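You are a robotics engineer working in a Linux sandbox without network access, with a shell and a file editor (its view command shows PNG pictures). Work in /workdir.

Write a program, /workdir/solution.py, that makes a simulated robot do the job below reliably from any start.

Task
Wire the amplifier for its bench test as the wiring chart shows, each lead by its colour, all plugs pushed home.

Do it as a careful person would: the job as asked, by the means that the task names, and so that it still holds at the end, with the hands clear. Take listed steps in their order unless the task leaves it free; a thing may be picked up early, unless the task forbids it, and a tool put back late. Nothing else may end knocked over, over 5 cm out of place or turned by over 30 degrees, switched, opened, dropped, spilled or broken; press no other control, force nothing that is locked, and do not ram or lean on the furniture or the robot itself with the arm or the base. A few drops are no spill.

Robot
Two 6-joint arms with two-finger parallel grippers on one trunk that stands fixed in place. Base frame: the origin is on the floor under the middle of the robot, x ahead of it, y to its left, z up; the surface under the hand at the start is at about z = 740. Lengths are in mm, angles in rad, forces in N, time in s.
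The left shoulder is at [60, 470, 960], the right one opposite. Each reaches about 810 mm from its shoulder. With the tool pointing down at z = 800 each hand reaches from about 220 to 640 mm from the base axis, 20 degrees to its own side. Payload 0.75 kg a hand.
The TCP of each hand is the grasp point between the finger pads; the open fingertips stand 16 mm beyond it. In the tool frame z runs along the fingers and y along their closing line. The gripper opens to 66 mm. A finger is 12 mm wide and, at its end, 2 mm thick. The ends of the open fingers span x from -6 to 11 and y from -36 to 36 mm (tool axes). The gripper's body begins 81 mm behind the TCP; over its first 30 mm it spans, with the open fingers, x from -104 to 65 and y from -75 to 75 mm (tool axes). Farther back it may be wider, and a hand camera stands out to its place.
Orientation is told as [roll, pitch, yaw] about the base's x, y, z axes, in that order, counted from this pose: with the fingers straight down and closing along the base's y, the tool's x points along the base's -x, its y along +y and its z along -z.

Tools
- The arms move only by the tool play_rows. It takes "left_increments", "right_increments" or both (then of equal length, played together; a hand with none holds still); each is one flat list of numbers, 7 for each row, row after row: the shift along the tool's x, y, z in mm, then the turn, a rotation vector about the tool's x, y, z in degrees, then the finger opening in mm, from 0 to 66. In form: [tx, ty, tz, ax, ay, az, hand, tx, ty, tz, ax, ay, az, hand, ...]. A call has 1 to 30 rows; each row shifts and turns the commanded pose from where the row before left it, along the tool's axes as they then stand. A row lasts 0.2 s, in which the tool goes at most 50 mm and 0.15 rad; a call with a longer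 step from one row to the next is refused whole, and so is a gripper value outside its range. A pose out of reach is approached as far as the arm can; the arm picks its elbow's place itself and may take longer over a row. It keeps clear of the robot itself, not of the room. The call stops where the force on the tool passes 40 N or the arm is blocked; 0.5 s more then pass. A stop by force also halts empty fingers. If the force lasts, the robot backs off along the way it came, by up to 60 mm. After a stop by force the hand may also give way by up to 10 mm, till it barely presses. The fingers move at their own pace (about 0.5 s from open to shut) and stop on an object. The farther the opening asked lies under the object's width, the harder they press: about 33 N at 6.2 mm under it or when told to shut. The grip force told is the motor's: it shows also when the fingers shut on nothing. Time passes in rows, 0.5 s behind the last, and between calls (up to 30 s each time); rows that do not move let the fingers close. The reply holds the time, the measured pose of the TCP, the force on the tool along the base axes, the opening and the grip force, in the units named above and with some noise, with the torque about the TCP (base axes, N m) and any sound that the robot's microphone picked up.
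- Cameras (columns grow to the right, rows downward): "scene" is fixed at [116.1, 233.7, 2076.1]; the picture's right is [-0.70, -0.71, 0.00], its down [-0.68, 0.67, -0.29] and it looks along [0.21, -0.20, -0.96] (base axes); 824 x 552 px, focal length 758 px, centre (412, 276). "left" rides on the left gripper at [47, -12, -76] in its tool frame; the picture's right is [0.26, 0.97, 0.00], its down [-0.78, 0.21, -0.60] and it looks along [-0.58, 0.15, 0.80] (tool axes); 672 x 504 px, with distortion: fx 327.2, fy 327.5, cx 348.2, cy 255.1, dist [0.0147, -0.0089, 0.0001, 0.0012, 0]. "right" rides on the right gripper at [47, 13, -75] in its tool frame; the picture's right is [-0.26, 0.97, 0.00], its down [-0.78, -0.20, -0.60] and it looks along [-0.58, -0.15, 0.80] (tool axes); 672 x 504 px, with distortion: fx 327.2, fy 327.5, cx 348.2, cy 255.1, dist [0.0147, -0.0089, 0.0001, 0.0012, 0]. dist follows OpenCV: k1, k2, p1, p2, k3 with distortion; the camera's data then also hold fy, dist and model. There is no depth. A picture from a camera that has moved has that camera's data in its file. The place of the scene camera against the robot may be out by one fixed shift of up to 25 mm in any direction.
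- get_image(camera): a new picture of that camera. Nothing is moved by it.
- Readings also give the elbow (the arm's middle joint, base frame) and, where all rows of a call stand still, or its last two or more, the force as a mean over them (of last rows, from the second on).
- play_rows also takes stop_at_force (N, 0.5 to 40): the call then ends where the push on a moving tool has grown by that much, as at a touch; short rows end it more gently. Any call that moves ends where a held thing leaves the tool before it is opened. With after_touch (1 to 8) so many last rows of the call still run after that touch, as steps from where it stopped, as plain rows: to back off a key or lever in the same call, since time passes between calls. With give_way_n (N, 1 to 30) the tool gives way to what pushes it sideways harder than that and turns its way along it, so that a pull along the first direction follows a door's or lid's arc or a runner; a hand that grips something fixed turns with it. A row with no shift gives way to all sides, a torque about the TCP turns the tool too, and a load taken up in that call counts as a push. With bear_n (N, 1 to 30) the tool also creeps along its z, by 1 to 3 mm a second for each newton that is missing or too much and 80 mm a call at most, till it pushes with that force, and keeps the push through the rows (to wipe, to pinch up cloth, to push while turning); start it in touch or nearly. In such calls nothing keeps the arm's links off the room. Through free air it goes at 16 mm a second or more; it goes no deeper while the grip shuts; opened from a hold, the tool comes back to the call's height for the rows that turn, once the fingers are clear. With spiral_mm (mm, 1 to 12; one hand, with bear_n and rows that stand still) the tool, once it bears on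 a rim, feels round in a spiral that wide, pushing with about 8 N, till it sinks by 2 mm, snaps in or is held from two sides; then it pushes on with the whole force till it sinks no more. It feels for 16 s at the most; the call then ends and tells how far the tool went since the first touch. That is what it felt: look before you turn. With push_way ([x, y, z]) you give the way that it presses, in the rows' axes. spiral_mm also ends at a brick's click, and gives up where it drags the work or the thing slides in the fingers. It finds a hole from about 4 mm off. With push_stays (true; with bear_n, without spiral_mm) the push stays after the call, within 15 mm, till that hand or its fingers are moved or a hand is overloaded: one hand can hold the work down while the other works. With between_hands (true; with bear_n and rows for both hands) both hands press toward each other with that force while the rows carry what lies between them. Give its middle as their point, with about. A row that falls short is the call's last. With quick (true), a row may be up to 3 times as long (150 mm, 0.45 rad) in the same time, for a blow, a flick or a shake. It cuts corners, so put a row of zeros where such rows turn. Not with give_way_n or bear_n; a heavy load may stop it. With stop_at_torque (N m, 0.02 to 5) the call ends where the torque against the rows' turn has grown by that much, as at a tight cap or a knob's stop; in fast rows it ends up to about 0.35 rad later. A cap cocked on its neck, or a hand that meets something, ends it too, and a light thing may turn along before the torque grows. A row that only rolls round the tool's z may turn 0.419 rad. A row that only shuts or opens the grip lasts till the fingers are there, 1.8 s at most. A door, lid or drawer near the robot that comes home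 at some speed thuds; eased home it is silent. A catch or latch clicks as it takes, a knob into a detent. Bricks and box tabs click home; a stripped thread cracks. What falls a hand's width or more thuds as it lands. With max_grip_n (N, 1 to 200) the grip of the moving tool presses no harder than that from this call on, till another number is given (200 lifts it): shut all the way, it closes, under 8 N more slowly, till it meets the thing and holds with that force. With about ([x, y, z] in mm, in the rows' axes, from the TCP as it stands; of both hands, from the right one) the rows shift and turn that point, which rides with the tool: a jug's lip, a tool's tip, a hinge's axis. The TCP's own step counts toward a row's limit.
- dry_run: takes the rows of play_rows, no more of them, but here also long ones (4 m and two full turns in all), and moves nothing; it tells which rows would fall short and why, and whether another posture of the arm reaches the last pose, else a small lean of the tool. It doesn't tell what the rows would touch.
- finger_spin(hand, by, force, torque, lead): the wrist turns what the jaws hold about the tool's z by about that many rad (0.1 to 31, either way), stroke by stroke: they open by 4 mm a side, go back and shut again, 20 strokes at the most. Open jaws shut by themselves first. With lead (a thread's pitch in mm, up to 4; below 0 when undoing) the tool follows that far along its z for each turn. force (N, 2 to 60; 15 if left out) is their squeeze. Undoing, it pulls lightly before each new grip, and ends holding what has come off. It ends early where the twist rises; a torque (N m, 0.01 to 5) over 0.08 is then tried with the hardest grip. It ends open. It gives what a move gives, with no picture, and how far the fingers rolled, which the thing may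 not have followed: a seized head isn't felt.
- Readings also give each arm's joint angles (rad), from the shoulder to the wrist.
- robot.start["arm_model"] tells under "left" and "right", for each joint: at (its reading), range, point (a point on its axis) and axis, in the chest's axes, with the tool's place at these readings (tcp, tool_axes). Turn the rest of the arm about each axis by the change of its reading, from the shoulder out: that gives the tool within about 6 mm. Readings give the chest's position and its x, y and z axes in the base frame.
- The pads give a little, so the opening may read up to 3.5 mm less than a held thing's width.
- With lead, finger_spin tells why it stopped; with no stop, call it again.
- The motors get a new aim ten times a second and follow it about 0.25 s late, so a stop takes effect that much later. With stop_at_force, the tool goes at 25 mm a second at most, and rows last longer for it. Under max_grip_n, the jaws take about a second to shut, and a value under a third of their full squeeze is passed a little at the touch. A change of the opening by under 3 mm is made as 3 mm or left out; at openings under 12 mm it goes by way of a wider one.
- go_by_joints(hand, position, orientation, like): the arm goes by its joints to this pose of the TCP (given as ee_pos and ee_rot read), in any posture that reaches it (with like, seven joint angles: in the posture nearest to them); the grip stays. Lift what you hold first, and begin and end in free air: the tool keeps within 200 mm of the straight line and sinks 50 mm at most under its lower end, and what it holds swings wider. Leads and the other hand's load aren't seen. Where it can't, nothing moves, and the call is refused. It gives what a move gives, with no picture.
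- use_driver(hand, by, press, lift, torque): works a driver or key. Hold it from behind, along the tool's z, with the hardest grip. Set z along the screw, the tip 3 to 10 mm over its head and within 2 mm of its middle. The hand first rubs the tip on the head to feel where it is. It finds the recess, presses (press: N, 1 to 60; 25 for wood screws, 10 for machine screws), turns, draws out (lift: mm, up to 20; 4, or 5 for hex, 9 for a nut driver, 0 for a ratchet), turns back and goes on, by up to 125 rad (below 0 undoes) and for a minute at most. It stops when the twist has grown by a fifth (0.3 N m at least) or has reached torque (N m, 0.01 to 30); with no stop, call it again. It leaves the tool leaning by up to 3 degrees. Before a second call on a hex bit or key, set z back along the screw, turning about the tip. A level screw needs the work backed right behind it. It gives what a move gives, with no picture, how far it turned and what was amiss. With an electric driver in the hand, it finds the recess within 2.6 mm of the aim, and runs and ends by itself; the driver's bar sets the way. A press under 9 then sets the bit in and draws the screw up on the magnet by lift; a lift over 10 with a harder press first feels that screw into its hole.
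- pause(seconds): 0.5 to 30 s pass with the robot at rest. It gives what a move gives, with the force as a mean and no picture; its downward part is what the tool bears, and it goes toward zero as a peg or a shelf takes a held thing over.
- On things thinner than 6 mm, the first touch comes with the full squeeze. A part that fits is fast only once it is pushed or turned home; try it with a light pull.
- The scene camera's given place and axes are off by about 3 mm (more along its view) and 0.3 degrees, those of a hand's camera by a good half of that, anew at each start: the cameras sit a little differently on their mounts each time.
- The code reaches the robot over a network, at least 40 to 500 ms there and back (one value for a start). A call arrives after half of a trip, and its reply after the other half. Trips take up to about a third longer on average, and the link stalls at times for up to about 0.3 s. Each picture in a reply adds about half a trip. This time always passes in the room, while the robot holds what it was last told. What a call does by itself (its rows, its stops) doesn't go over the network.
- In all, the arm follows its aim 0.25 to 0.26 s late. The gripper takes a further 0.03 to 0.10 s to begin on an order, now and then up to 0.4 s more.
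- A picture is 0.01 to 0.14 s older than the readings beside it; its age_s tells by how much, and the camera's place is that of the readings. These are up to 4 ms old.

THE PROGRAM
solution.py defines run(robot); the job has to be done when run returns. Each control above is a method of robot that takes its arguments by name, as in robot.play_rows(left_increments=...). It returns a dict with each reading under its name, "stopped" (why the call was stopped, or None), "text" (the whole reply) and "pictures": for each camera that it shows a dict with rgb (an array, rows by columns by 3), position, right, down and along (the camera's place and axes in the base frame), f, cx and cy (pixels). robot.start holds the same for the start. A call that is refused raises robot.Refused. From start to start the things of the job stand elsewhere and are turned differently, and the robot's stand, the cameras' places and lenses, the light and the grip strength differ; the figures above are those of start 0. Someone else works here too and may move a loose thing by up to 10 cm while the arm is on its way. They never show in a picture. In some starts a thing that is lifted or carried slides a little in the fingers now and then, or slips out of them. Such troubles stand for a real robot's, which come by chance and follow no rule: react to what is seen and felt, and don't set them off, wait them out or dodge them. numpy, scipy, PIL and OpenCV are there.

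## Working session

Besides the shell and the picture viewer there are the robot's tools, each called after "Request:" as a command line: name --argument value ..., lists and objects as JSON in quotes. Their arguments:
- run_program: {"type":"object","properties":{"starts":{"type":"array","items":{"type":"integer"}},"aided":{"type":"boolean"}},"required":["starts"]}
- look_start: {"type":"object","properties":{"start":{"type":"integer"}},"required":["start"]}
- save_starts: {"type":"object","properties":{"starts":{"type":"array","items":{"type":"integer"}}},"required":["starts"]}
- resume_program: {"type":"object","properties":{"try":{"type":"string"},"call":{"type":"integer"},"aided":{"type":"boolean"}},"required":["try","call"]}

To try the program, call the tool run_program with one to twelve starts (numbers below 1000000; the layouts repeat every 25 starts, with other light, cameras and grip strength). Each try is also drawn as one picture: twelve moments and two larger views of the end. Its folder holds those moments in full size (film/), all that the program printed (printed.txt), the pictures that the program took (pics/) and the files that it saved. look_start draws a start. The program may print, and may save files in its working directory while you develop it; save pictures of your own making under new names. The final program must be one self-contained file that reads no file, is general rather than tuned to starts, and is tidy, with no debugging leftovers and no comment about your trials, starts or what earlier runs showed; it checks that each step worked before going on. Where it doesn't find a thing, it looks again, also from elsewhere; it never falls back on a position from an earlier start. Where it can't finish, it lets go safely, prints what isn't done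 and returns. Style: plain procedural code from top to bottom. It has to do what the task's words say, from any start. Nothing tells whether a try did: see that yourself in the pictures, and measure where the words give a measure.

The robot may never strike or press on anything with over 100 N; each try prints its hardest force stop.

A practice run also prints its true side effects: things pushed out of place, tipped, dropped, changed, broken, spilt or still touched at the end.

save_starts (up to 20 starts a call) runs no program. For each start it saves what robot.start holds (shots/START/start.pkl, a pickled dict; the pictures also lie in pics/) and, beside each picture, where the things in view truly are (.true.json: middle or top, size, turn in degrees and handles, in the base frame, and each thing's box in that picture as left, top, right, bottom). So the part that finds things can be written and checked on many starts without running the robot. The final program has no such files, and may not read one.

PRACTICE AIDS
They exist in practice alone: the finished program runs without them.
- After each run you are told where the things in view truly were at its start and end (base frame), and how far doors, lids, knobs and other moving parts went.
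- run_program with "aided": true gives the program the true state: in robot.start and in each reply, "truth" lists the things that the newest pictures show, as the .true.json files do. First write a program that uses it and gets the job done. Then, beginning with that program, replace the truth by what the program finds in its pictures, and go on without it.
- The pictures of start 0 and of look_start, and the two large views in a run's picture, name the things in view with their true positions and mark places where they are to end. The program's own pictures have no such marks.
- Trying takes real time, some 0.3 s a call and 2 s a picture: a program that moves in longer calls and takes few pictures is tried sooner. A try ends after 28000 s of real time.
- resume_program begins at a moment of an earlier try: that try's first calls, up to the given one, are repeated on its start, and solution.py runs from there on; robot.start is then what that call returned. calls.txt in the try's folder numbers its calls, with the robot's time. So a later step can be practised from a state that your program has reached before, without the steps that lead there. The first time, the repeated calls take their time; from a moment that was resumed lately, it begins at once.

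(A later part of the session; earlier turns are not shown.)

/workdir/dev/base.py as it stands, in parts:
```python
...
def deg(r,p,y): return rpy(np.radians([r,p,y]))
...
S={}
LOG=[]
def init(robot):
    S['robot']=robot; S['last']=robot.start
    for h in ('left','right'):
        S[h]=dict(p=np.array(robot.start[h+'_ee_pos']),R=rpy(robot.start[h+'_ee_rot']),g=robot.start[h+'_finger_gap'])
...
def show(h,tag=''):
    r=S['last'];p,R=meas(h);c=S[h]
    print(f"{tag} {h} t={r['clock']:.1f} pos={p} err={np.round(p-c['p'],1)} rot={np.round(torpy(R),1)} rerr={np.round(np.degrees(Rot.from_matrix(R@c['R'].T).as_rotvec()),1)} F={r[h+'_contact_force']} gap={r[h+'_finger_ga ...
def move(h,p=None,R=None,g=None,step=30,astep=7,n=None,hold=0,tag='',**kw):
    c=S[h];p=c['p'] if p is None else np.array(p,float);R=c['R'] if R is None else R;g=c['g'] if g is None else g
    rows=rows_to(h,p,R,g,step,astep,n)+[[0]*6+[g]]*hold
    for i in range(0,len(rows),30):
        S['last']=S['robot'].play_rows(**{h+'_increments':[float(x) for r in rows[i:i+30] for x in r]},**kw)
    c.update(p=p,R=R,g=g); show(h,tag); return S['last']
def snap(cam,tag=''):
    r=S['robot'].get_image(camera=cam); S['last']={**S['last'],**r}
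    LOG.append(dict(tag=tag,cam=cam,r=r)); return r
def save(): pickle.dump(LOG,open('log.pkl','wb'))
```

```bash
cd /workdir; cut -c1-330 runs/004_start0/printed.txt; ls runs/004_start0 runs/004_start0/pics; head -5 runs/004_start0/calls.txt | cut -c1-300
```

```text
 left t=1.7 pos=[398.6 198.9 896. ] err=[-1.4 -1.1 -4. ] rot=[  0.3 -19.1  -0.4] rerr=[ 0.3  0.9 -0.3] F=[5.5, -6.7, 0.2] gap=66.0 gf=0.0 stop=None pics=[]
0.9696524143218994
dict_keys(['stopped', 'text', 'clock', 'left_ee_pos', 'left_ee_rot', 'left_contact_force', 'left_ft_torque', 'left_finger_gap', 'left_grip_force', 'left_joint angles', 'left_elbow', 'right_ee_pos', 'right_ee_rot', 'right_contact_force', 'right_ft_torque', 'right_finger_gap', 'right_grip_force', 'right_joint angles', 'right_elbow
clock: 1.7
left_ee_pos: [398.6, 198.9, 896.0]
left_ee_rot: [0.005, -0.334, -0.007]
left_contact_force: [5.5, -6.7, 0.2]
left_ft_torque: [0.13, 0.13, 0.05]
left_finger_gap: 66.0
left_grip_force: 0.0
left_joint angles: [0.784, 0.234, 0.0, 1.873, -0.323, 0.822, 0.972]
left_elbow: [150.0, 380.0, 1238.0]
right_ee_pos: [318.3, -156.8, 1093.4]
right_ee_rot: [-0.006, 0.005, 0.0]
right_contact_force: [-2.8, -4.7, -3.8]
right_ft_torque: [0.23, -0.12, 0.01]
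right_finger_gap: 66.0
right_grip_force: 0.0
right_joint angles: [0.881, 0.176, 0.0, 1.232, 0.0, 1.74, 0.88]
right_elbow: [131.1, -383.9, 1245.0]
left joints allow a turn about the tool's z of: [4.014, -2.094]
chest position: [0.0, 0.1, 960.1]
chest axes: [[1.0, 0.0, 0.0], [0.0, 1.0, 0.0], [0.0, 0.0, 1.0]]
1.3357653617858887
dict_keys(['stopped', 'text', 'taken', 'truth', 'pictures'])
taken
[{'name': 'red lead', 'centre': [524.0, 132.0, 744.0], 'corners': [[519.0, 15.0, 746.0], [545.0, 219.0, 746.0], [510.0, 223.0, 742.0], [489.0, 38.0, 746.0]], 'top_z': 748.0}, {'name': 'red plug', 'centre': [504.0, -6.0, 746.0], 'size': [13.0, 13.0, 56.0], 'yaw': 135.0, 'tilt': 90, 'foot_top_z': [740.0, 753.0]}, {'name': 'red plu
 right t=4.4 pos=[ 400.  -296.8  907.4] err=[0.  3.2 7.4] rot=[  0.9 -20.2  -0.4] rerr=[ 0.9 -0.2 -0.1] F=[0.6, 2.1, 3.4] gap=66.0 gf=0.1 stop=None pics=[]
zero left t=5.4 pos=[398.4 200.2 894.6] err=[-1.6  0.2 -5.4] rot=[  0.3 -19.3  -0.4] rerr=[ 0.3  0.7 -0.3] F=[5.4, -5.6, -1.6] gap=66.0 gf=0.1 stop=None pics=[]
zero left t=6.2 pos=[398.4 200.3 894.6] err=[-1.6  0.3 -5.4] rot=[  0.3 -19.3  -0.4] rerr=[ 0.3  0.7 -0.3] F=[4.1, -5.7, -1.7] gap=66.0 gf=0.0 stop=None pics=[]
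zero left t=7.1 pos=[398.3 200.3 894.7] err=[-1.7  0.3 -5.3] rot=[  0.3 -19.3  -0.4] rerr=[ 0.3  0.7 -0.3] F=[5.1, -4.7, -1.4] gap=66.0 gf=0.0 stop=None pics=[]
ax0 1 left t=7.9 pos=[398.7 200.8 894.8] err=[-3.3  0.8 -5.2] rot=[  0.3 -19.3  -0.3] rerr=[ 0.3  0.7 -0.2] F=[-3.1, 2.8, -2.9] gap=66.0 gf=0.0 stop=None pics=[]
ax0 1 left t=8.8 pos=[400.5 200.3 896.1] err=[-3.5  0.3 -3.9] rot=[  0.1 -19.5  -0.2] rerr=[ 0.1  0.5 -0.2] F=[-4.2, 2.0, -3.1] gap=66.0 gf=0.0 stop=None pics=[]
ax0 1 left t=9.7 pos=[403.3 200.5 898.2] err=[-2.7  0.5 -1.8] rot=[ -0.1 -19.7  -0.2] rerr=[-0.1  0.3 -0.3] F=[-4.8, 4.0, -1.6] gap=66.0 gf=0.2 stop=None pics=[]
ax0 1 left t=10.5 pos=[406.5 199.8 901. ] err=[-1.5 -0.2  1. ] rot=[ -0.4 -20.    0. ] rerr=[-0.4  0.  -0.1] F=[-5.4, 4.9, -1.3] gap=66.0 gf=0.0 stop=None pics=[]
ax0 1 left t=11.3 pos=[408.  199.6 902.5] err=[-2.  -0.4  2.5] rot=[ -0.5 -20.1  -0. ] rerr=[-0.5 -0.1 -0.2] F=[-6.5, 5.9, -0.8] gap=66.0 gf=0.0 stop=None pics=[]
ax0 1 left t=12.2 pos=[410.  199.7 903.5] err=[-2.  -0.3  3.5] rot=[ -0.6 -20.1   0.1] rerr=[-0.6 -0.1 -0.1] F=[-6.7, 5.3, -0.9] gap=66.0 gf=0.1 stop=None pics=[]
ax0 -1 left t=13.1 pos=[410.1 199.6 903.4] err=[ 0.1 -0.4  3.4] rot=[ -0.6 -20.1   0.1] rerr=[-0.6 -0.1 -0.1] F=[-2.2, 3.7, 0.8] gap=66.0 gf=0.1 stop=None pics=[]
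ax0 -1 left t=13.9 pos=[409.7 198.9 903.2] err=[ 1.7 -1.1  3.2] rot=[ -0.7 -20.1   0.3] rerr=[-0.6 -0.1  0.1] F=[1.6, -1.9, 2.1] gap=66.0 gf=0.1 stop=None pics=[]
ax0 -1 left t=14.8 pos=[407.9 198.8 901.7] err=[ 1.9 -1.2  1.7] rot=[ -0.5 -20.    0.2] rerr=[-0.5  0.  -0. ] F=[3.8, -2.8, 1.4] gap=66.0 gf=0.0 stop=None pics=[]
ax0 -1 left t=15.7 pos=[405.9 199.3 900.1] err=[ 1.9 -0.7  0.1] rot=[ -0.3 -19.8   0.1] rerr=[-0.3  0.2  0. ] F=[3.8, -2.7, 0.6] gap=66.0 gf=0.1 stop=None pics=[]
ax0 -1 left t=16.5 pos=[402.6 199.3 897.4] err=[ 0.6 -0.7 -2.6] rot=[  0.  -19.5   0. ] rerr=[0.  0.5 0. ] F=[5.5, -5.2, -0.5] gap=66.0 gf=0.1 stop=None pics=[]
ax0 -1 left t=17.4 pos=[401.3 198.6 897.3] err=[ 1.3 -1.4 -2.7] rot=[  0.  -19.5   0. ] rerr=[0.  0.5 0. ] F=[6.4, -5.3, -0.4] gap=66.0 gf=0.1 stop=None pics=[]
ax1 1 left t=18.2 pos=[399.9 200.  895.7] err=[-0.1 -2.  -4.3] rot=[  0.2 -19.3  -0.1] rerr=[ 0.2  0.7 -0.1] F=[6.0, -6.7, -0.3] gap=66.0 gf=0.0 stop=None pics=[]
ax1 1 left t=19.1 pos=[399.6 202.5 894. ] err=[-0.4 -1.5 -6. ] rot=[  0.5 -19.1  -0.2] rerr=[0.5 0.9 0. ] F=[6.1, -8.1, -1.9] gap=66.0 gf=0.0 stop=None pics=[]
ax1 1 left t=19.9 pos=[400.2 204.8 894.2] err=[ 0.2 -1.2 -5.8] rot=[  0.5 -19.2  -0.2] rerr=[0.5 0.8 0. ] F=[6.9, -7.7, -1.4] gap=66.0 gf=0.1 stop=None pics=[]
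ax1 1 left t=20.8 pos=[399.6 207.1 893.9] err=[-0.4 -0.9 -6.1] rot=[  0.5 -19.1  -0.2] rerr=[0.5 0.9 0. ] F=[6.0, -7.7, -1.0] gap=66.0 gf=0.0 stop=None pics=[]
ax1 1 left t=21.7 pos=[399.5 208.4 893.5] err=[-0.5 -1.6 -6.5] rot=[  0.5 -19.2  -0.2] rerr=[0.5 0.8 0. ] F=[6.9, -6.7, -1.4] gap=66.0 gf=0.1 stop=None pics=[]
ax1 1 left t=22.5 pos=[400.3 210.6 893.6] err=[ 0.3 -1.4 -6.4] rot=[  0.5 -19.2  -0.2] rerr=[0.5 0.8 0. ] F=[7.0, -8.0, -1.7] gap=66.0 gf=0.0 stop=None pics=[]
ax1 -1 left t=23.4 pos=[400.3 210.7 893.6] err=[ 0.3  0.7 -6.4] rot=[  0.5 -19.2  -0.2] rerr=[0.5 0.8 0. ] F=[6.7, -6.6, -1.3] gap=66.0 gf=0.0 stop=None pics=[]
ax1 -1 left t=24.2 pos=[399.9 210.1 893.5] err=[-0.1  2.1 -6.5] rot=[  0.4 -19.2  -0.2] rerr=[ 0.4  0.8 -0. ] F=[1.5, -1.0, -3.9] gap=66.0 gf=0.0 stop=None pics=[]
ax1 -1 left t=25.1 pos=[399.3 209.3 894. ] err=[-0.7  3.3 -6. ] rot=[  0.5 -19.2  -0.3] rerr=[ 0.5  0.8 -0.1] F=[-1.2, 3.0, -4.1] gap=66.0 gf=0.0 stop=None pics=[]
ax1 -1 left t=26.0 pos=[398.3 206.9 894.7] err=[-1.7  2.9 -5.3] rot=[  0.3 -19.3  -0.2] rerr=[ 0.3  0.7 -0.1] F=[-2.1, 2.7, -4.2] gap=66.0 gf=0.0 stop=None pics=[]
ax1 -1 left t=26.8 pos=[398.6 205.  896.9] err=[-1.4  3.  -3.1] rot=[  0.1 -19.4  -0.1] rerr=[ 0.1  0.6 -0.1] F=[-3.3, 4.1, -2.0] gap=66.0 gf=0.1 stop=None pics=[]
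ax1 -1 left t=27.8 pos=[399.1 202.1 899.1] err=[-0.9  2.1 -0.9] rot=[ -0.1 -19.6   0. ] rerr=[-0.1  0.4 -0. ] F=[-4.2, 5.3, -2.4] gap=66.0 gf=0.1 stop=None pics=[]
ax2 1 left t=28.7 pos=[399.  201.8 899.5] err=[-1.   1.8 -2.5] rot=[  0.  -19.6  -0.1] rerr=[ 0.   0.4 -0.1] F=[-4.0, 4.0, -2.1] gap=66.0 gf=0.0 stop=None pics=[]
ax2 1 left t=29.5 pos=[399.2 202.  900.3] err=[-0.8  2.  -3.7] rot=[  0.1 -19.5   0. ] rerr=[0.1 0.5 0. ] F=[-2.6, 3.7, -3.8] gap=66.0 gf=0.1 stop=None pics=[]
ax2 1 left t=30.4 pos=[398.9 202.3 901.2] err=[-1.1  2.3 -4.8] rot=[  0.3 -19.4   0. ] rerr=[0.3 0.6 0.1] F=[-2.3, 2.8, -3.6] gap=66.0 gf=0.1 stop=None pics=[]
ax2 1 left t=31.2 pos=[398.7 202.2 901.8] err=[-1.3  2.2 -6.2] rot=[  0.4 -19.3  -0.1] rerr=[0.4 0.7 0. ] F=[-1.1, 2.5, -5.3] gap=66.0 gf=0.1 stop=None pics=[]
ax2 1 left t=32.1 pos=[399.  202.1 903.1] err=[-1.   2.1 -6.9] rot=[  0.5 -19.2  -0.1] rerr=[0.5 0.8 0.1] F=[-0.9, 2.1, -4.2] gap=66.0 gf=0.1 stop=None pics=[]
ax2 1 left t=33.0 pos=[398.2 202.6 903. ] err=[-1.8  2.6 -9. ] rot=[  0.7 -19.   -0.1] rerr=[0.6 1.  0.1] F=[-0.4, 1.8, -5.2] gap=66.0 gf=0.1 stop=None pics=[]
ax2 -1 left t=33.8 pos=[398.3 202.4 903.4] err=[-1.7  2.4 -6.6] rot=[  0.6 -19.   -0.1] rerr=[0.5 1.  0.1] F=[0.1, -0.2, -3.1] gap=66.0 gf=0.1 stop=None pics=[]
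ax2 -1 left t=34.7 pos=[399.1 201.5 903.7] err=[-0.9  1.5 -4.3] rot=[  0.3 -19.2  -0.1] rerr=[ 0.3  0.8 -0. ] F=[2.1, -1.7, -0.5] gap=66.0 gf=0.2 stop=None pics=[]
ax2 -1 left t=35.5 pos=[399.7 200.4 904. ] err=[-0.3  0.4 -2. ] rot=[  0.1 -19.4  -0.1] rerr=[ 0.1  0.6 -0.1] F=[1.3, -1.4, -0.5] gap=66.0 gf=0.0 stop=None pics=[]
ax2 -1 left t=36.4 pos=[400.5 199.7 904.3] err=[ 0.5 -0.3  0.3] rot=[ -0.1 -19.7  -0. ] rerr=[-0.1  0.3 -0. ] F=[2.4, -2.4, 2.7] gap=66.0 gf=0.0 stop=None pics=[]
ax2 -1 left t=37.2 pos=[401.  199.2 904. ] err=[ 1.  -0.8  2. ] rot=[ -0.4 -19.9   0. ] rerr=[-0.4  0.1 -0.1] F=[3.1, -3.1, 2.3] gap=66.0 gf=0.0 stop=None pics=[]
ax2 -1 left t=38.1 pos=[401.1 199.2 903.7] err=[ 1.1 -0.8  3.7] rot=[ -0.5 -20.    0.1] rerr=[-0.5  0.  -0.1] F=[2.8, -2.9, 2.9] gap=66.0 gf=0.0 stop=None pics=[]
 left t=39.7 pos=[421.8 168.  837.8] err=[ 1.8 -2.   7.8] rot=[ -0.4 -30.1   0.6] rerr=[-0.3 -0.1  0.4] F=[-1.5, 2.0, 2.0] gap=66.0 gf=0.1 stop=None pics=[]
 left t=41.6 pos=[420.7  88.7 835.4] err=[ 0.7 -1.3  5.4] rot=[ -0.  -30.2 -14.8] rerr=[-0.1 -0.2  0.2] F=[-5.5, 7.7, 1.3] gap=66.0 gf=0.0 stop=None pics=[]
 left t=43.4 pos=[410.5  20.5 834.3] err=[0.5 0.5 4.3] rot=[ -0.1 -30.4 -19.7] rerr=[-0.2 -0.4  0.2] F=[-5.5, 9.4, 1.1] gap=66.0 gf=0.1 stop=None pics=[]
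 left t=45.7 pos=[467.4 148.6 788.8] err=[ -2.6  -1.4 -11.2] rot=[  0.8 -29.   -0.3] rerr=[0.7 1.  0.1] F=[6.6, -8.7, -5.2] gap=66.0 gf=0.1 stop=None pics=[]
 left t=48.2 pos=[351.7 277.4 946.2] err=[ 1.7 -2.6 -3.8] rot=[-0.1  0.4  0. ] rerr=[-0.1  0.4  0. ] F=[7.3, -6.4, -1.5] gap=66.0 gf=0.0 stop=None pics=[]
 right t=50.1 pos=[ 422.2 -375.6  835.8] err=[2.2 4.4 5.8] rot=[  1.  -30.7  -0.4] rerr=[ 0.9 -0.7  0.1] F=[0.7, 2.5, 2.6] gap=66.0 gf=0.0 stop=None pics=[]
 right t=52.1 pos=[ 420.  -280.7  834.2] err=[ 0.  -0.7  4.2] rot=[  0.9 -30.1  -0.4] rerr=[ 0.8 -0.1  0.1] F=[-6.3, -5.4, 1.9] gap=66.0 gf=0.1 stop=None pics=[]
 right t=54.2 pos=[ 420.3 -182.8  833.5] err=[ 0.3 -2.8  3.5] rot=[  0.6 -30.1  -0.2] rerr=[ 0.5 -0.1  0.1] F=[-4.9, -7.8, 2.5] gap=66.0 gf=0.0 stop=None pics=[]
 right t=56.2 pos=[420.7 -81.4 833.4] err=[ 0.7 -1.4  3.4] rot=[  0.2 -30.   10. ] rerr=[0.2 0.  0.1] F=[-4.6, -8.4, 1.3] gap=66.0 gf=0.0 stop=None pics=[]
 right t=59.2 pos=[ 468.1 -297.2  792.4] err=[-1.9  2.8 -7.6] rot=[ -0.2 -28.7   0.1] rerr=[-0.2  1.3 -0. ] F=[8.1, 5.4, -4.7] gap=66.0 gf=0.0 stop=None pics=[]
 right t=61.2 pos=[ 468.1 -298.   792.4] err=[-1.9  2.  -7.6] rot=[ -0.1 -28.6   0. ] rerr=[-0.   1.4 -0. ] F=[4.1, 2.8, -4.1] gap=13.0 gf=0.1 stop=None pics=[]
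 right t=63.1 pos=[ 467.9 -298.   792.5] err=[-2.1  2.  -7.5] rot=[  0.  -28.6  -0.2] rerr=[ 0.   1.4 -0.2] F=[5.3, 2.9, -5.5] gap=0.0 gf=25.6 stop=None pics=[]
 right t=65.6 pos=[ 349.6 -398.1  941.2] err=[-0.4  1.9 -8.8] rot=[0.3 1.2 0.3] rerr=[0.3 1.2 0.3] F=[0.2, 0.5, -6.0] gap=0.0 gf=24.8 stop=None pics=[]
{'stopped': None, 'text': 'left hand would fall short: row 1 (row 1: the arm is stretched; short by 123.0 mm and 0.0 rad; no clear posture reaches the last pose from here)', 'left hand would fall short': 'row 1 (row 1: the arm is stretched; short by 123.0 mm and 0.0 rad; no clear posture reaches the last pose from here)', 'truth
runs/004_start0:
calls.txt
film
film.png
log.pkl
pics
printed.txt
solution.py

runs/004_start0/pics:
000_left.json
000_left.png
000_right.json
000_right.png
000_scene.json
000_scene.png
002_left.json
002_left.png
004_right.json
004_right.png
052_left.json
052_left.png
055_left.json
055_left.png
057_left.json
057_left.png
059_left.json
059_left.png
063_right.json
063_right.png
065_right.json
065_right.png
068_right.json
068_right.png
070_right.json
070_right.png
073_right.json
073_right.png
075_right.json
075_right.png
077_right.json
077_right.png
080_scene.json
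080_scene.png
1 1.7 s play_rows
2 1.8 s get_image
3 4.4 s play_rows
4 4.5 s get_image
5 5.4 s play_rows
```

```bash
cd /workdir; cat > dev/mont.py <<'E'
import sys
from PIL import Image, ImageDraw
# usage: mont.py out cols scale files...
out,cols,sc=sys.argv[1],int(sys.argv[2]),float(sys.argv[3]);fs=sys.argv[4:]
ims=[Image.open(f).convert('RGB') for f in fs]
ims=[i.rotate(180) if ('left' in f or 'right' in f) else i for i,f in zip(ims,fs)]
w,h=int(672*sc),int(504*sc)
M=Image.new('RGB',(w*cols,h*((len(ims)+cols-1)//cols)))
for k,(i,f) in enumerate(zip(ims,fs)):
    i=i.resize((w,h),Image.LANCZOS);ImageDraw.Draw(i).text((3,3),f.split('/')[-1],fill=(255,255,0));M.paste(i,(w*(k%cols),h*(k//cols)))
M.save(out)
E
cd runs/004_start0/pics; python3 ../../../dev/mont.py /workdir/v/a.png 3 1 052_left.png 055_left.png 059_left.png 063_right.png 065_right.png 068_right.png 073_right.png 075_right.png 077_right.png
```

```text
(no output)
```

View /workdir/v/a.png

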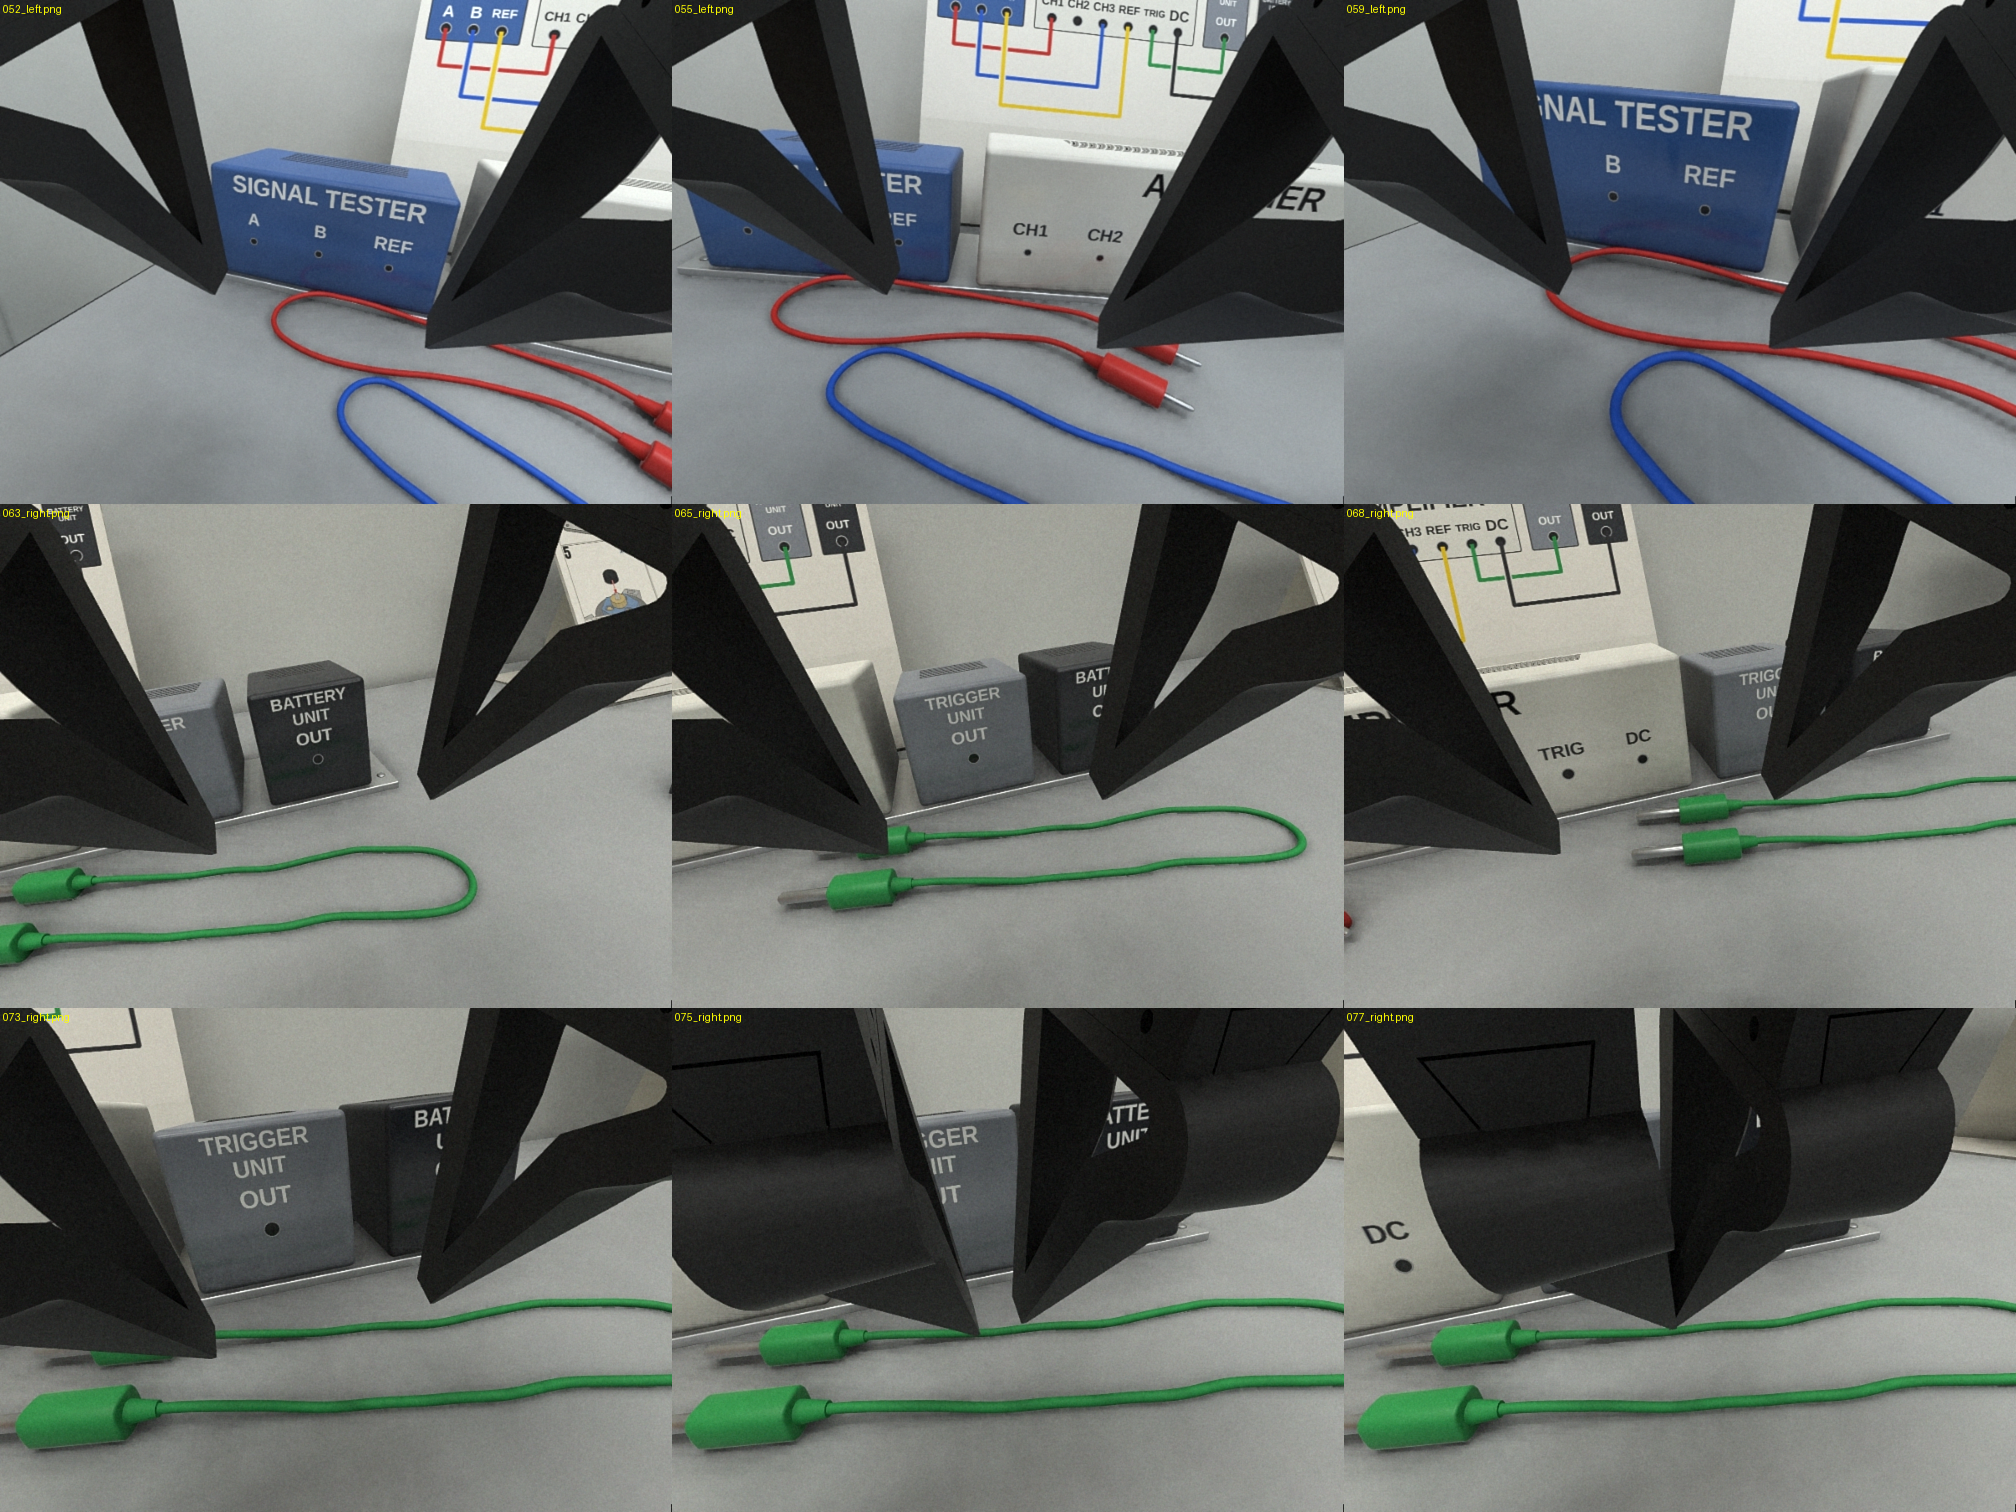

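```bash
cd /workdir; python3 - <<'E'
s=open('dev/base.py').read()
s=s.replace("c.update(p=p,R=R,g=g); show(h,tag); return S['last']","c.update(p=p,R=R,g=g); show(h,tag); LOG.append(dict(tag=tag,hand=h,cmd=(p.copy(),R.copy()),r=S['last'])); return S['last']")
s=s.replace("S['last']={**S['last'],**r}\n    LOG.append(dict(tag=tag,cam=cam,r=r))","\n    LOG.append(dict(tag=tag,cam=cam,r=r,last=S['last']))")
s=s.replace("S['robot']=robot; S['last']=robot.start","S['robot']=robot; S['last']=robot.start; LOG.append(dict(tag='start',r=robot.start))")
open('dev/base.py','w').write(s)
E
cat > dev/e2.py <<'E'
def run(robot):
    init(robot)
    rng=np.random.default_rng(0)
    move('right',[330,-400,950],deg(0,0,0))
    for p,o in [([380,200,900],(0,-15,-10)),([440,170,850],(0,-40,-5)),([440,130,830],(0,-35,0)),([470,130,810],(0,-30,0)),([470,80,810],(0,-30,0)),([440,40,830],(0,-35,-10)),([450,0,830],(0,-35,-15)),([400,0,880],(0,-25,-20)),([400,-40,860],(0,-35,-25)),([380,100,880],(0,-25,-30))]:
        move('left',p,deg(*o),hold=2); snap('left','rig')
    move('left',[470,100,820],deg(0,-25,0),hold=2)
    c=S['left']['p'].copy()
    for i in range(60):
        move('left',c+rng.normal(0,7,3),Rot.from_rotvec(np.radians(rng.normal(0,1.5,3))).as_matrix()@deg(0,-25,0),hold=1,tag='id')
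        if i%5==0: snap('left','id')
    move('left',[330,380,950],deg(0,0,0))
    for p,o in [([380,-400,900],(0,-15,0)),([440,-450,850],(0,-40,5)),([440,-400,830],(0,-35,0)),([470,-430,810],(0,-30,0)),([470,-350,810],(0,-30,0)),([440,-280,830],(0,-35,0)),([470,-230,810],(0,-30,0)),([450,-170,830],(0,-35,0)),([400,-170,880],(0,-25,0)),([400,-90,860],(0,-35,10)),([380,-300,880],(0,-25,30)),([380,-250,880],(0,-25,-20))]:
        move('right',p,deg(*o),hold=2); snap('right','rig')
    move('right',[470,-250,820],deg(0,-25,0),hold=2)
    c=S['right']['p'].copy()
    for i in range(60):
        move('right',c+rng.normal(0,7,3),Rot.from_rotvec(np.radians(rng.normal(0,1.5,3))).as_matrix()@deg(0,-25,0),hold=1,tag='id')
        if i%5==0: snap('right','id')
    move('right',[330,-450,950],deg(0,0,0))
    snap('scene')
    save()
E
cat dev/base.py dev/e2.py > solution.py
```

```text
(no output)
```

Request:
run_program --starts '[1,2]'

```text
start 1: the program ran to its end; ended at 189 s after 194 calls; force stops 0; side effects: none; picture: runs/005_start1/film.png
truly, at the start (base frame, mm): red lead middle [481.0, 22.0, 743.0]; red plug middle [519.0, -109.0, 746.0], turned -8.0 degrees; red plug middle [483.0, -97.0, 746.0], turned 153.0 degrees; blue lead middle [447.0, 132.0, 743.0]; blue plug middle [465.0, -5.0, 746.0], turned 82.0 degrees; blue plug middle [427.0, -4.0, 746.0], turned 9.0 degrees; yellow lead middle [253.0, 71.0, 742.0]; yellow plug middle [333.0, -42.0, 746.0], turned -161.0 degrees; yellow plug middle [299.0, -60.0, 746.0], turned -161.0 degrees; green lead middle [482.0, -362.0, 743.0]; green plug middle [494.0, -216.0, 747.0], turned 9.0 degrees; green plug middle [456.0, -218.0, 747.0], turned 176.0 degrees; black lead middle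 [281.0, -332.0, 743.0]; black plug middle [342.0, -210.0, 746.0], turned -9.0 degrees; black plug middle [306.0, -198.0, 746.0], turned 151.0 degrees; wiring chart middle [760.0, -176.0, 891.0], turned -87.0 degrees
truly, at the end (base frame, mm): red lead middle [481.0, 22.0, 743.0]; red plug middle [519.0, -109.0, 746.0], turned -8.0 degrees; red plug middle [483.0, -97.0, 746.0], turned 153.0 degrees; blue lead middle [447.0, 132.0, 743.0]; blue plug middle [465.0, -5.0, 746.0], turned 82.0 degrees; blue plug middle [427.0, -4.0, 746.0], turned 9.0 degrees; yellow lead middle [253.0, 71.0, 742.0]; yellow plug middle [333.0, -42.0, 746.0], turned -161.0 degrees; yellow plug middle [299.0, -60.0, 746.0], turned -161.0 degrees; green lead middle [482.0, -362.0, 743.0]; green plug middle [494.0, -216.0, 747.0], turned 9.0 degrees; green plug middle [456.0, -218.0, 747.0], turned 176.0 degrees; black lead middle [281.0, -332.0, 743.0]; black plug middle [342.0, -210.0, 746.0], turned -9.0 degrees; black plug middle [306.0, -198.0, 746.0], turned 151.0 degrees; finger link middle [368.0, -685.0, 778.0], turned 90.0 degrees
ight t=171.6 pos=[ 460.9 -285.2  860.6] err=[-21.2 -36.3  32. ] rot=[  0.3 -26.6   4.6] rerr=[ 0.4 -0.7  4.2] F=[-5.3, -3.0, 2.0] gap=65.9 gf=0.0 stop=None pics=[]
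id right t=172.8 pos=[ 450.8 -289.6  849.9] err=[-15.  -35.6  34.2] rot=[ -3.1 -26.7   3.5] rerr=[ 0.7 -1.8  4.1] F=[1.6, 0.1, 2.6] gap=65.9 gf=0.1 stop=None pics=[]
id right t=173.9 pos=[ 448.3 -278.7  846.3] err=[-20.9 -38.8  29.9] rot=[ -0.7 -24.    5.3] rerr=[ 0.2 -1.1  4.2] F=[-7.4, -4.2, 1.8] gap=65.9 gf=0.1 stop=None pics=[]
id right t=175.0 pos=[ 457.  -289.   846.4] err=[-19.8 -36.5  21.2] rot=[ -1.3 -25.8   5.7] rerr=[-0.2  0.2  4.2] F=[7.3, 5.1, -2.5] gap=65.9 gf=0.1 stop=None pics=[]
id right t=176.0 pos=[ 447.  -283.   857.8] err=[-18.8 -38.4  21.1] rot=[ -2.6 -26.3   6.7] rerr=[ 0.2 -0.2  3.9] F=[8.7, 4.0, -4.8] gap=65.9 gf=0.0 stop=None pics=[]
id right t=177.3 pos=[ 449.8 -275.8  847.6] err=[-19.2 -33.9  34.7] rot=[  1.  -26.9   4. ] rerr=[ 0.4 -1.6  4.2] F=[0.9, 2.0, 4.1] gap=65.9 gf=0.1 stop=None pics=[]
id right t=178.4 pos=[ 453.8 -292.8  842.3] err=[-18.5 -34.3  29.8] rot=[  2.5 -25.6   3.3] rerr=[ 0.2 -1.1  4.2] F=[3.1, 3.7, 2.0] gap=65.9 gf=0.0 stop=None pics=[]
id right t=179.4 pos=[ 449.  -286.6  841.9] err=[-20.7 -39.1  30. ] rot=[ -1.1 -24.4   4.6] rerr=[ 0.6 -1.3  3.9] F=[-7.5, -5.2, 0.7] gap=65.9 gf=0.0 stop=None pics=[]
id right t=180.5 pos=[ 451.  -292.7  845.1] err=[-25.  -38.5  15.5] rot=[  0.  -23.3   4.9] rerr=[-0.6  1.   4.1] F=[-0.8, -0.1, -4.0] gap=65.9 gf=0.1 stop=None pics=[]
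id right t=181.5 pos=[ 445.4 -301.2  834.7] err=[-19.  -38.1  22.2] rot=[  2.4 -23.3   2.7] rerr=[-0.2 -0.3  4.2] F=[7.2, 3.9, -4.0] gap=65.9 gf=0.0 stop=None pics=[]
id right t=182.8 pos=[ 447.6 -283.2  848.8] err=[-20.3 -40.5  30. ] rot=[ -1.7 -24.1   5.2] rerr=[ 0.4 -1.   3.8] F=[-6.5, -4.7, 0.4] gap=65.9 gf=0.0 stop=None pics=[]
id right t=183.9 pos=[ 433.2 -293.2  843. ] err=[-19.2 -41.   22. ] rot=[  0.3 -24.7   2.9] rerr=[-0.4  0.1  4. ] F=[8.3, 6.0, -3.5] gap=65.9 gf=0.0 stop=None pics=[]
id right t=184.9 pos=[ 449.1 -287.6  848.9] err=[-20.1 -39.7  30.8] rot=[ -0.1 -24.3   2.9] rerr=[ 0.5 -1.2  4.3] F=[-7.5, -4.3, 0.3] gap=65.9 gf=0.2 stop=None pics=[]
id right t=186.0 pos=[ 450.2 -302.6  843.9] err=[-17.4 -38.4  20.1] rot=[  1.  -24.3   5.1] rerr=[-0.4 -0.1  4.1] F=[8.1, 4.9, -3.0] gap=65.9 gf=0.1 stop=None pics=[]
 right t=188.4 pos=[ 322.3 -494.5  969.7] err=[ -7.7 -44.5  19.7] rot=[ 1.1 -0.2  4.2] rerr=[ 1.1 -0.2  4.2] F=[1.2, 0.4, -5.9] gap=65.9 gf=0.0 stop=None pics=[]

start 2: the program crashed; ended at 0 s after 1 calls; force stops 0; side effects: none; picture: runs/005_start2/film.png
truly, at the start (base frame, mm): red lead middle [463.0, 174.0, 743.0]; red plug middle [477.0, 37.0, 746.0], turned 8.0 degrees; red plug middle [439.0, 38.0, 746.0], turned 169.0 degrees; blue lead middle [410.0, 76.0, 743.0]; blue plug middle [408.0, -65.0, 746.0], turned 152.0 degrees; blue plug middle [372.0, -52.0, 746.0], turned -10.0 degrees; yellow lead middle [322.0, 63.0, 743.0]; yellow plug middle [304.0, -74.0, 746.0], turned -5.0 degrees; yellow plug middle [268.0, -64.0, 746.0], turned -5.0 degrees; green lead middle [456.0, -299.0, 743.0]; green plug middle [432.0, -153.0, 747.0], turned 30.0 degrees; green plug middle [397.0, -168.0, 747.0], turned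 -163.0 degrees; black lead middle [297.0, -281.0, 743.0]; black plug middle [292.0, -146.0, 746.0], turned 20.0 degrees; black plug middle [255.0, -152.0, 746.0], turned 180.0 degrees; wiring chart middle [707.0, -84.0, 891.0], turned -85.0 degrees
truly, at the end (base frame, mm): red lead middle [463.0, 174.0, 743.0]; red plug middle [477.0, 37.0, 746.0], turned 8.0 degrees; red plug middle [439.0, 38.0, 746.0], turned 169.0 degrees; blue lead middle [410.0, 76.0, 743.0]; blue plug middle [408.0, -65.0, 746.0], turned 152.0 degrees; blue plug middle [372.0, -52.0, 746.0], turned -10.0 degrees; yellow lead middle [322.0, 63.0, 743.0]; yellow plug middle [304.0, -74.0, 746.0], turned -5.0 degrees; yellow plug middle [268.0, -64.0, 746.0], turned -5.0 degrees; green lead middle [456.0, -299.0, 743.0]; green plug middle [432.0, -153.0, 747.0], turned 30.0 degrees; green plug middle [397.0, -168.0, 747.0], turned -163.0 degrees; black lead middle [297.0, -281.0, 743.0]; black plug middle [292.0, -146.0, 746.0], turned 20.0 degrees; black plug middle [255.0, -152.0, 746.0], turned 180.0 degrees; wiring chart middle [707.0, -84.0, 891.0], turned -85.0 degrees
Traceback (most recent call last):
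  File "solution.py", line 37, in run
    move('right',[330,-400,950],deg(0,0,0))
    ~~~~^^^^^^^^^^^^^^^^^^^^^^^^^^^^^^^^^^^
  File "solution.py", line 28, in move
    S['last']=S['robot'].play_rows(**{h+'_increments':[float(x) for r in rows[i:i+30] for x in r]},**kw)
              ~~~~~~~~~~~~~~~~~~~~^^^^^^^^^^^^^^^^^^^^^^^^^^^^^^^^^^^^^^^^^^^^^^^^^^^^^^^^^^^^^^^^^^^^^^
Refused: 66.1 is not a number from 0 to 66
```

```bash
ls /workdir/runs
```

```text
003_start7
004_start0
005_start1
005_start2
```

```bash
cd /workdir; grep -v '^id' runs/005_start1/printed.txt | cut -c1-250; python3 -c "
import pickle
L=pickle.load(open('runs/005_start1/log.pkl','rb'))
for e in L:
    if 'hand' in e:
        t=[l for l in e['r']['text'].split('\n') if not l.startswith(('left_','right_','clock','chest')) and 'joints allow' not in l]
        if t: print(e['cmd'][0],t,[k for k in e['r'] if not k.startswith(('left_','right_','clock','chest'))])
"
```

```text
 right t=2.0 pos=[ 330.8 -398.4  946.9] err=[ 0.8  1.6 -3.1] rot=[-0.   0.9  0.4] rerr=[-0.   0.9  0.4] F=[8.3, 2.7, 0.8] gap=65.9 gf=0.1 stop=None pics=[]
 left t=4.7 pos=[378.4 199.2 895.9] err=[-1.6 -0.8 -4.1] rot=[  0.1 -14.   -9.9] rerr=[0.3 0.9 0.1] F=[6.0, -6.9, -0.3] gap=65.9 gf=0.1 stop=None pics=[]
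 left t=6.8 pos=[442.1 169.5 858.8] err=[ 2.1 -0.5  8.8] rot=[ -1.1 -40.7  -3.8] rerr=[-0.9 -0.6  0.5] F=[1.0, -0.7, 3.5] gap=65.9 gf=0.1 stop=None pics=[]
 left t=8.4 pos=[440.5 130.7 835.5] err=[0.5 0.7 5.5] rot=[ -0.8 -35.3   0.7] rerr=[-0.7 -0.3  0.2] F=[-5.8, 7.7, 2.7] gap=65.9 gf=0.0 stop=None pics=[]
 left t=10.1 pos=[467.4 127.8 815.2] err=[-2.6 -2.2  5.2] rot=[ -0.8 -29.9   0.4] rerr=[-0.7  0.1  0. ] F=[-7.5, 7.4, 1.9] gap=65.9 gf=0.1 stop=None pics=[]
 left t=11.8 pos=[471.2  81.1 815.1] err=[1.2 1.1 5.1] rot=[ -0.7 -29.9   0.6] rerr=[-0.6  0.1  0.2] F=[-6.5, 9.5, 2.2] gap=65.9 gf=0.0 stop=None pics=[]
 left t=13.5 pos=[441.3  45.  812.2] err=[  1.3   5.  -17.8] rot=[  1.3 -33.7 -10.3] rerr=[1.3 1.1 0.4] F=[7.2, -11.1, -5.2] gap=65.9 gf=0.0 stop=None pics=[]
 left t=15.2 pos=[451.5  -0.  834.9] err=[ 1.5 -0.   4.9] rot=[ -0.8 -35.1 -14.3] rerr=[-0.7  0.   0.2] F=[-6.9, 11.3, 1.9] gap=65.9 gf=0.0 stop=None pics=[]
 left t=17.1 pos=[400.4   4.2 862.2] err=[  0.4   4.2 -17.8] rot=[  1.3 -23.4 -20.4] rerr=[1.7 1.1 0.1] F=[-0.2, 1.2, -5.5] gap=65.9 gf=0.1 stop=None pics=[]
 left t=18.7 pos=[401.6 -39.8 870. ] err=[ 1.6  0.2 10. ] rot=[ -0.4 -35.5 -24.7] rerr=[-0.5 -0.3  0.1] F=[1.1, -2.5, 3.9] gap=65.9 gf=0.0 stop=None pics=[]
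 left t=21.0 pos=[378.5 100.  868.2] err=[ -1.5   0.  -11.8] rot=[  0.4 -24.  -30.2] rerr=[ 0.8  0.7 -0. ] F=[5.1, -8.7, -3.7] gap=65.9 gf=0.1 stop=None pics=[]
 left t=23.4 pos=[466.8 100.1 823.7] err=[-3.2  0.1  3.7] rot=[ -0.6 -25.1  -0.1] rerr=[-0.5 -0.1 -0.4] F=[-7.5, 7.9, 1.2] gap=65.9 gf=0.1 stop=None pics=[]
 left t=93.5 pos=[333.3 378.7 948. ] err=[ 3.3 -1.3 -2. ] rot=[-0.6  0.4  0.1] rerr=[-0.6  0.4  0.1] F=[8.4, -3.3, -1.1] gap=65.9 gf=0.0 stop=None pics=[]
 right t=95.2 pos=[ 381.2 -399.4  905.4] err=[1.2 0.6 5.4] rot=[  0.7 -15.4  -0.3] rerr=[ 0.7 -0.4 -0.1] F=[1.5, 0.2, 5.1] gap=65.9 gf=0.1 stop=None pics=[]
 right t=96.9 pos=[ 433.7 -437.7  863.3] err=[-6.3 12.3 13.3] rot=[  0.4 -36.8   4.2] rerr=[ 0.1  3.2 -0.6] F=[1.1, 0.4, 4.3] gap=65.9 gf=0.0 stop=None pics=[]
 right t=98.1 pos=[ 433.1 -437.5  861.5] err=[ -6.9 -37.5  31.5] rot=[  0.9 -36.7   3.6] rerr=[ 0.8 -1.7  4.1] F=[-1.0, 0.8, 3.2] gap=65.9 gf=0.0 stop=None pics=[]
 right t=99.8 pos=[ 461.1 -465.5  836.9] err=[ -8.9 -35.5  26.9] rot=[  1.  -31.2   3.6] rerr=[ 0.9 -1.1  4.1] F=[-8.7, 0.7, 1.3] gap=65.9 gf=0.0 stop=None pics=[]
 right t=101.7 pos=[ 459.6 -386.4  838. ] err=[-10.4 -36.4  28. ] rot=[  0.9 -31.2   3.4] rerr=[ 0.8 -1.2  3.8] F=[-6.7, -3.2, 2.1] gap=65.9 gf=0.1 stop=None pics=[]
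 right t=103.6 pos=[ 424.7 -320.9  854.2] err=[-15.3 -40.9  24.2] rot=[  0.4 -35.2   3.6] rerr=[ 0.3 -0.2  3.8] F=[8.9, 3.1, -2.8] gap=65.9 gf=0.0 stop=None pics=[]
 right t=105.5 pos=[ 448.9 -269.8  842.1] err=[-21.1 -39.8  32.1] rot=[  0.5 -31.3   3.6] rerr=[ 0.5 -1.3  3.9] F=[-6.1, -5.2, 1.2] gap=65.9 gf=0.1 stop=None pics=[]
 right t=107.4 pos=[ 422.1 -213.8  855.1] err=[-27.9 -43.8  25.1] rot=[  0.  -35.7   4. ] rerr=[ 0.  -0.7  4. ] F=[-3.0, -3.8, -1.9] gap=65.9 gf=0.1 stop=None pics=[]
 right t=109.2 pos=[ 371.7 -216.6  897.2] err=[-28.3 -46.6  17.2] rot=[ -1.1 -25.2   4.2] rerr=[-1.  -0.2  3.7] F=[0.3, 0.2, -7.0] gap=65.9 gf=0.0 stop=None pics=[]
 right t=111.2 pos=[ 368.4 -138.2  889.7] err=[-31.6 -48.2  29.7] rot=[ -0.5 -36.1  14.2] rerr=[-0.2 -1.2  3.9] F=[-4.7, -7.0, 2.2] gap=65.9 gf=0.0 stop=None pics=[]
 right t=114.0 pos=[ 366.  -342.6  904.2] err=[-14.  -42.6  24.2] rot=[  0.  -25.8  34.1] rerr=[ 0.4 -0.7  4.1] F=[7.9, 4.4, -2.9] gap=65.9 gf=0.0 stop=None pics=[]
 right t=116.9 pos=[ 359.8 -295.9  908. ] err=[-20.2 -45.9  28. ] rot=[  0.8 -26.1 -16.4] rerr=[ 0.4 -1.2  4. ] F=[-3.9, -4.7, 0.1] gap=65.9 gf=0.1 stop=None pics=[]
 right t=119.0 pos=[ 448.1 -288.5  848.2] err=[-21.9 -38.5  28.2] rot=[ -0.1 -26.    4.2] rerr=[-0.1 -1.   4.1] F=[-6.2, -3.4, 2.9] gap=65.9 gf=0.0 stop=None pics=[]
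 right t=188.4 pos=[ 322.3 -494.5  969.7] err=[ -7.7 -44.5  19.7] rot=[ 1.1 -0.2  4.2] rerr=[ 1.1 -0.2  4.2] F=[1.2, 0.4, -5.9] gap=65.9 gf=0.0 stop=None pics=[]
[ 440. -450.  850.] ["right hand out of reach, approached as far as the arm can: row 4 (row 4: the arm can't take that pose from this posture; short by 15.0 mm and 0.07 rad)"] ['stopped', 'text', 'right hand out of reach, approached as far as the arm can', "right joints allow a turn about the tool's z of", 'pictures']
[ 440. -400.  830.] ["right hand out of reach, approached as far as the arm can: row 1 (row 1: the arm can't take that pose from this posture; short by 25.0 mm and 0.052 rad)"] ['stopped', 'text', 'right hand out of reach, approached as far as the arm can', "right joints allow a turn about the tool's z of", 'pictures']
```

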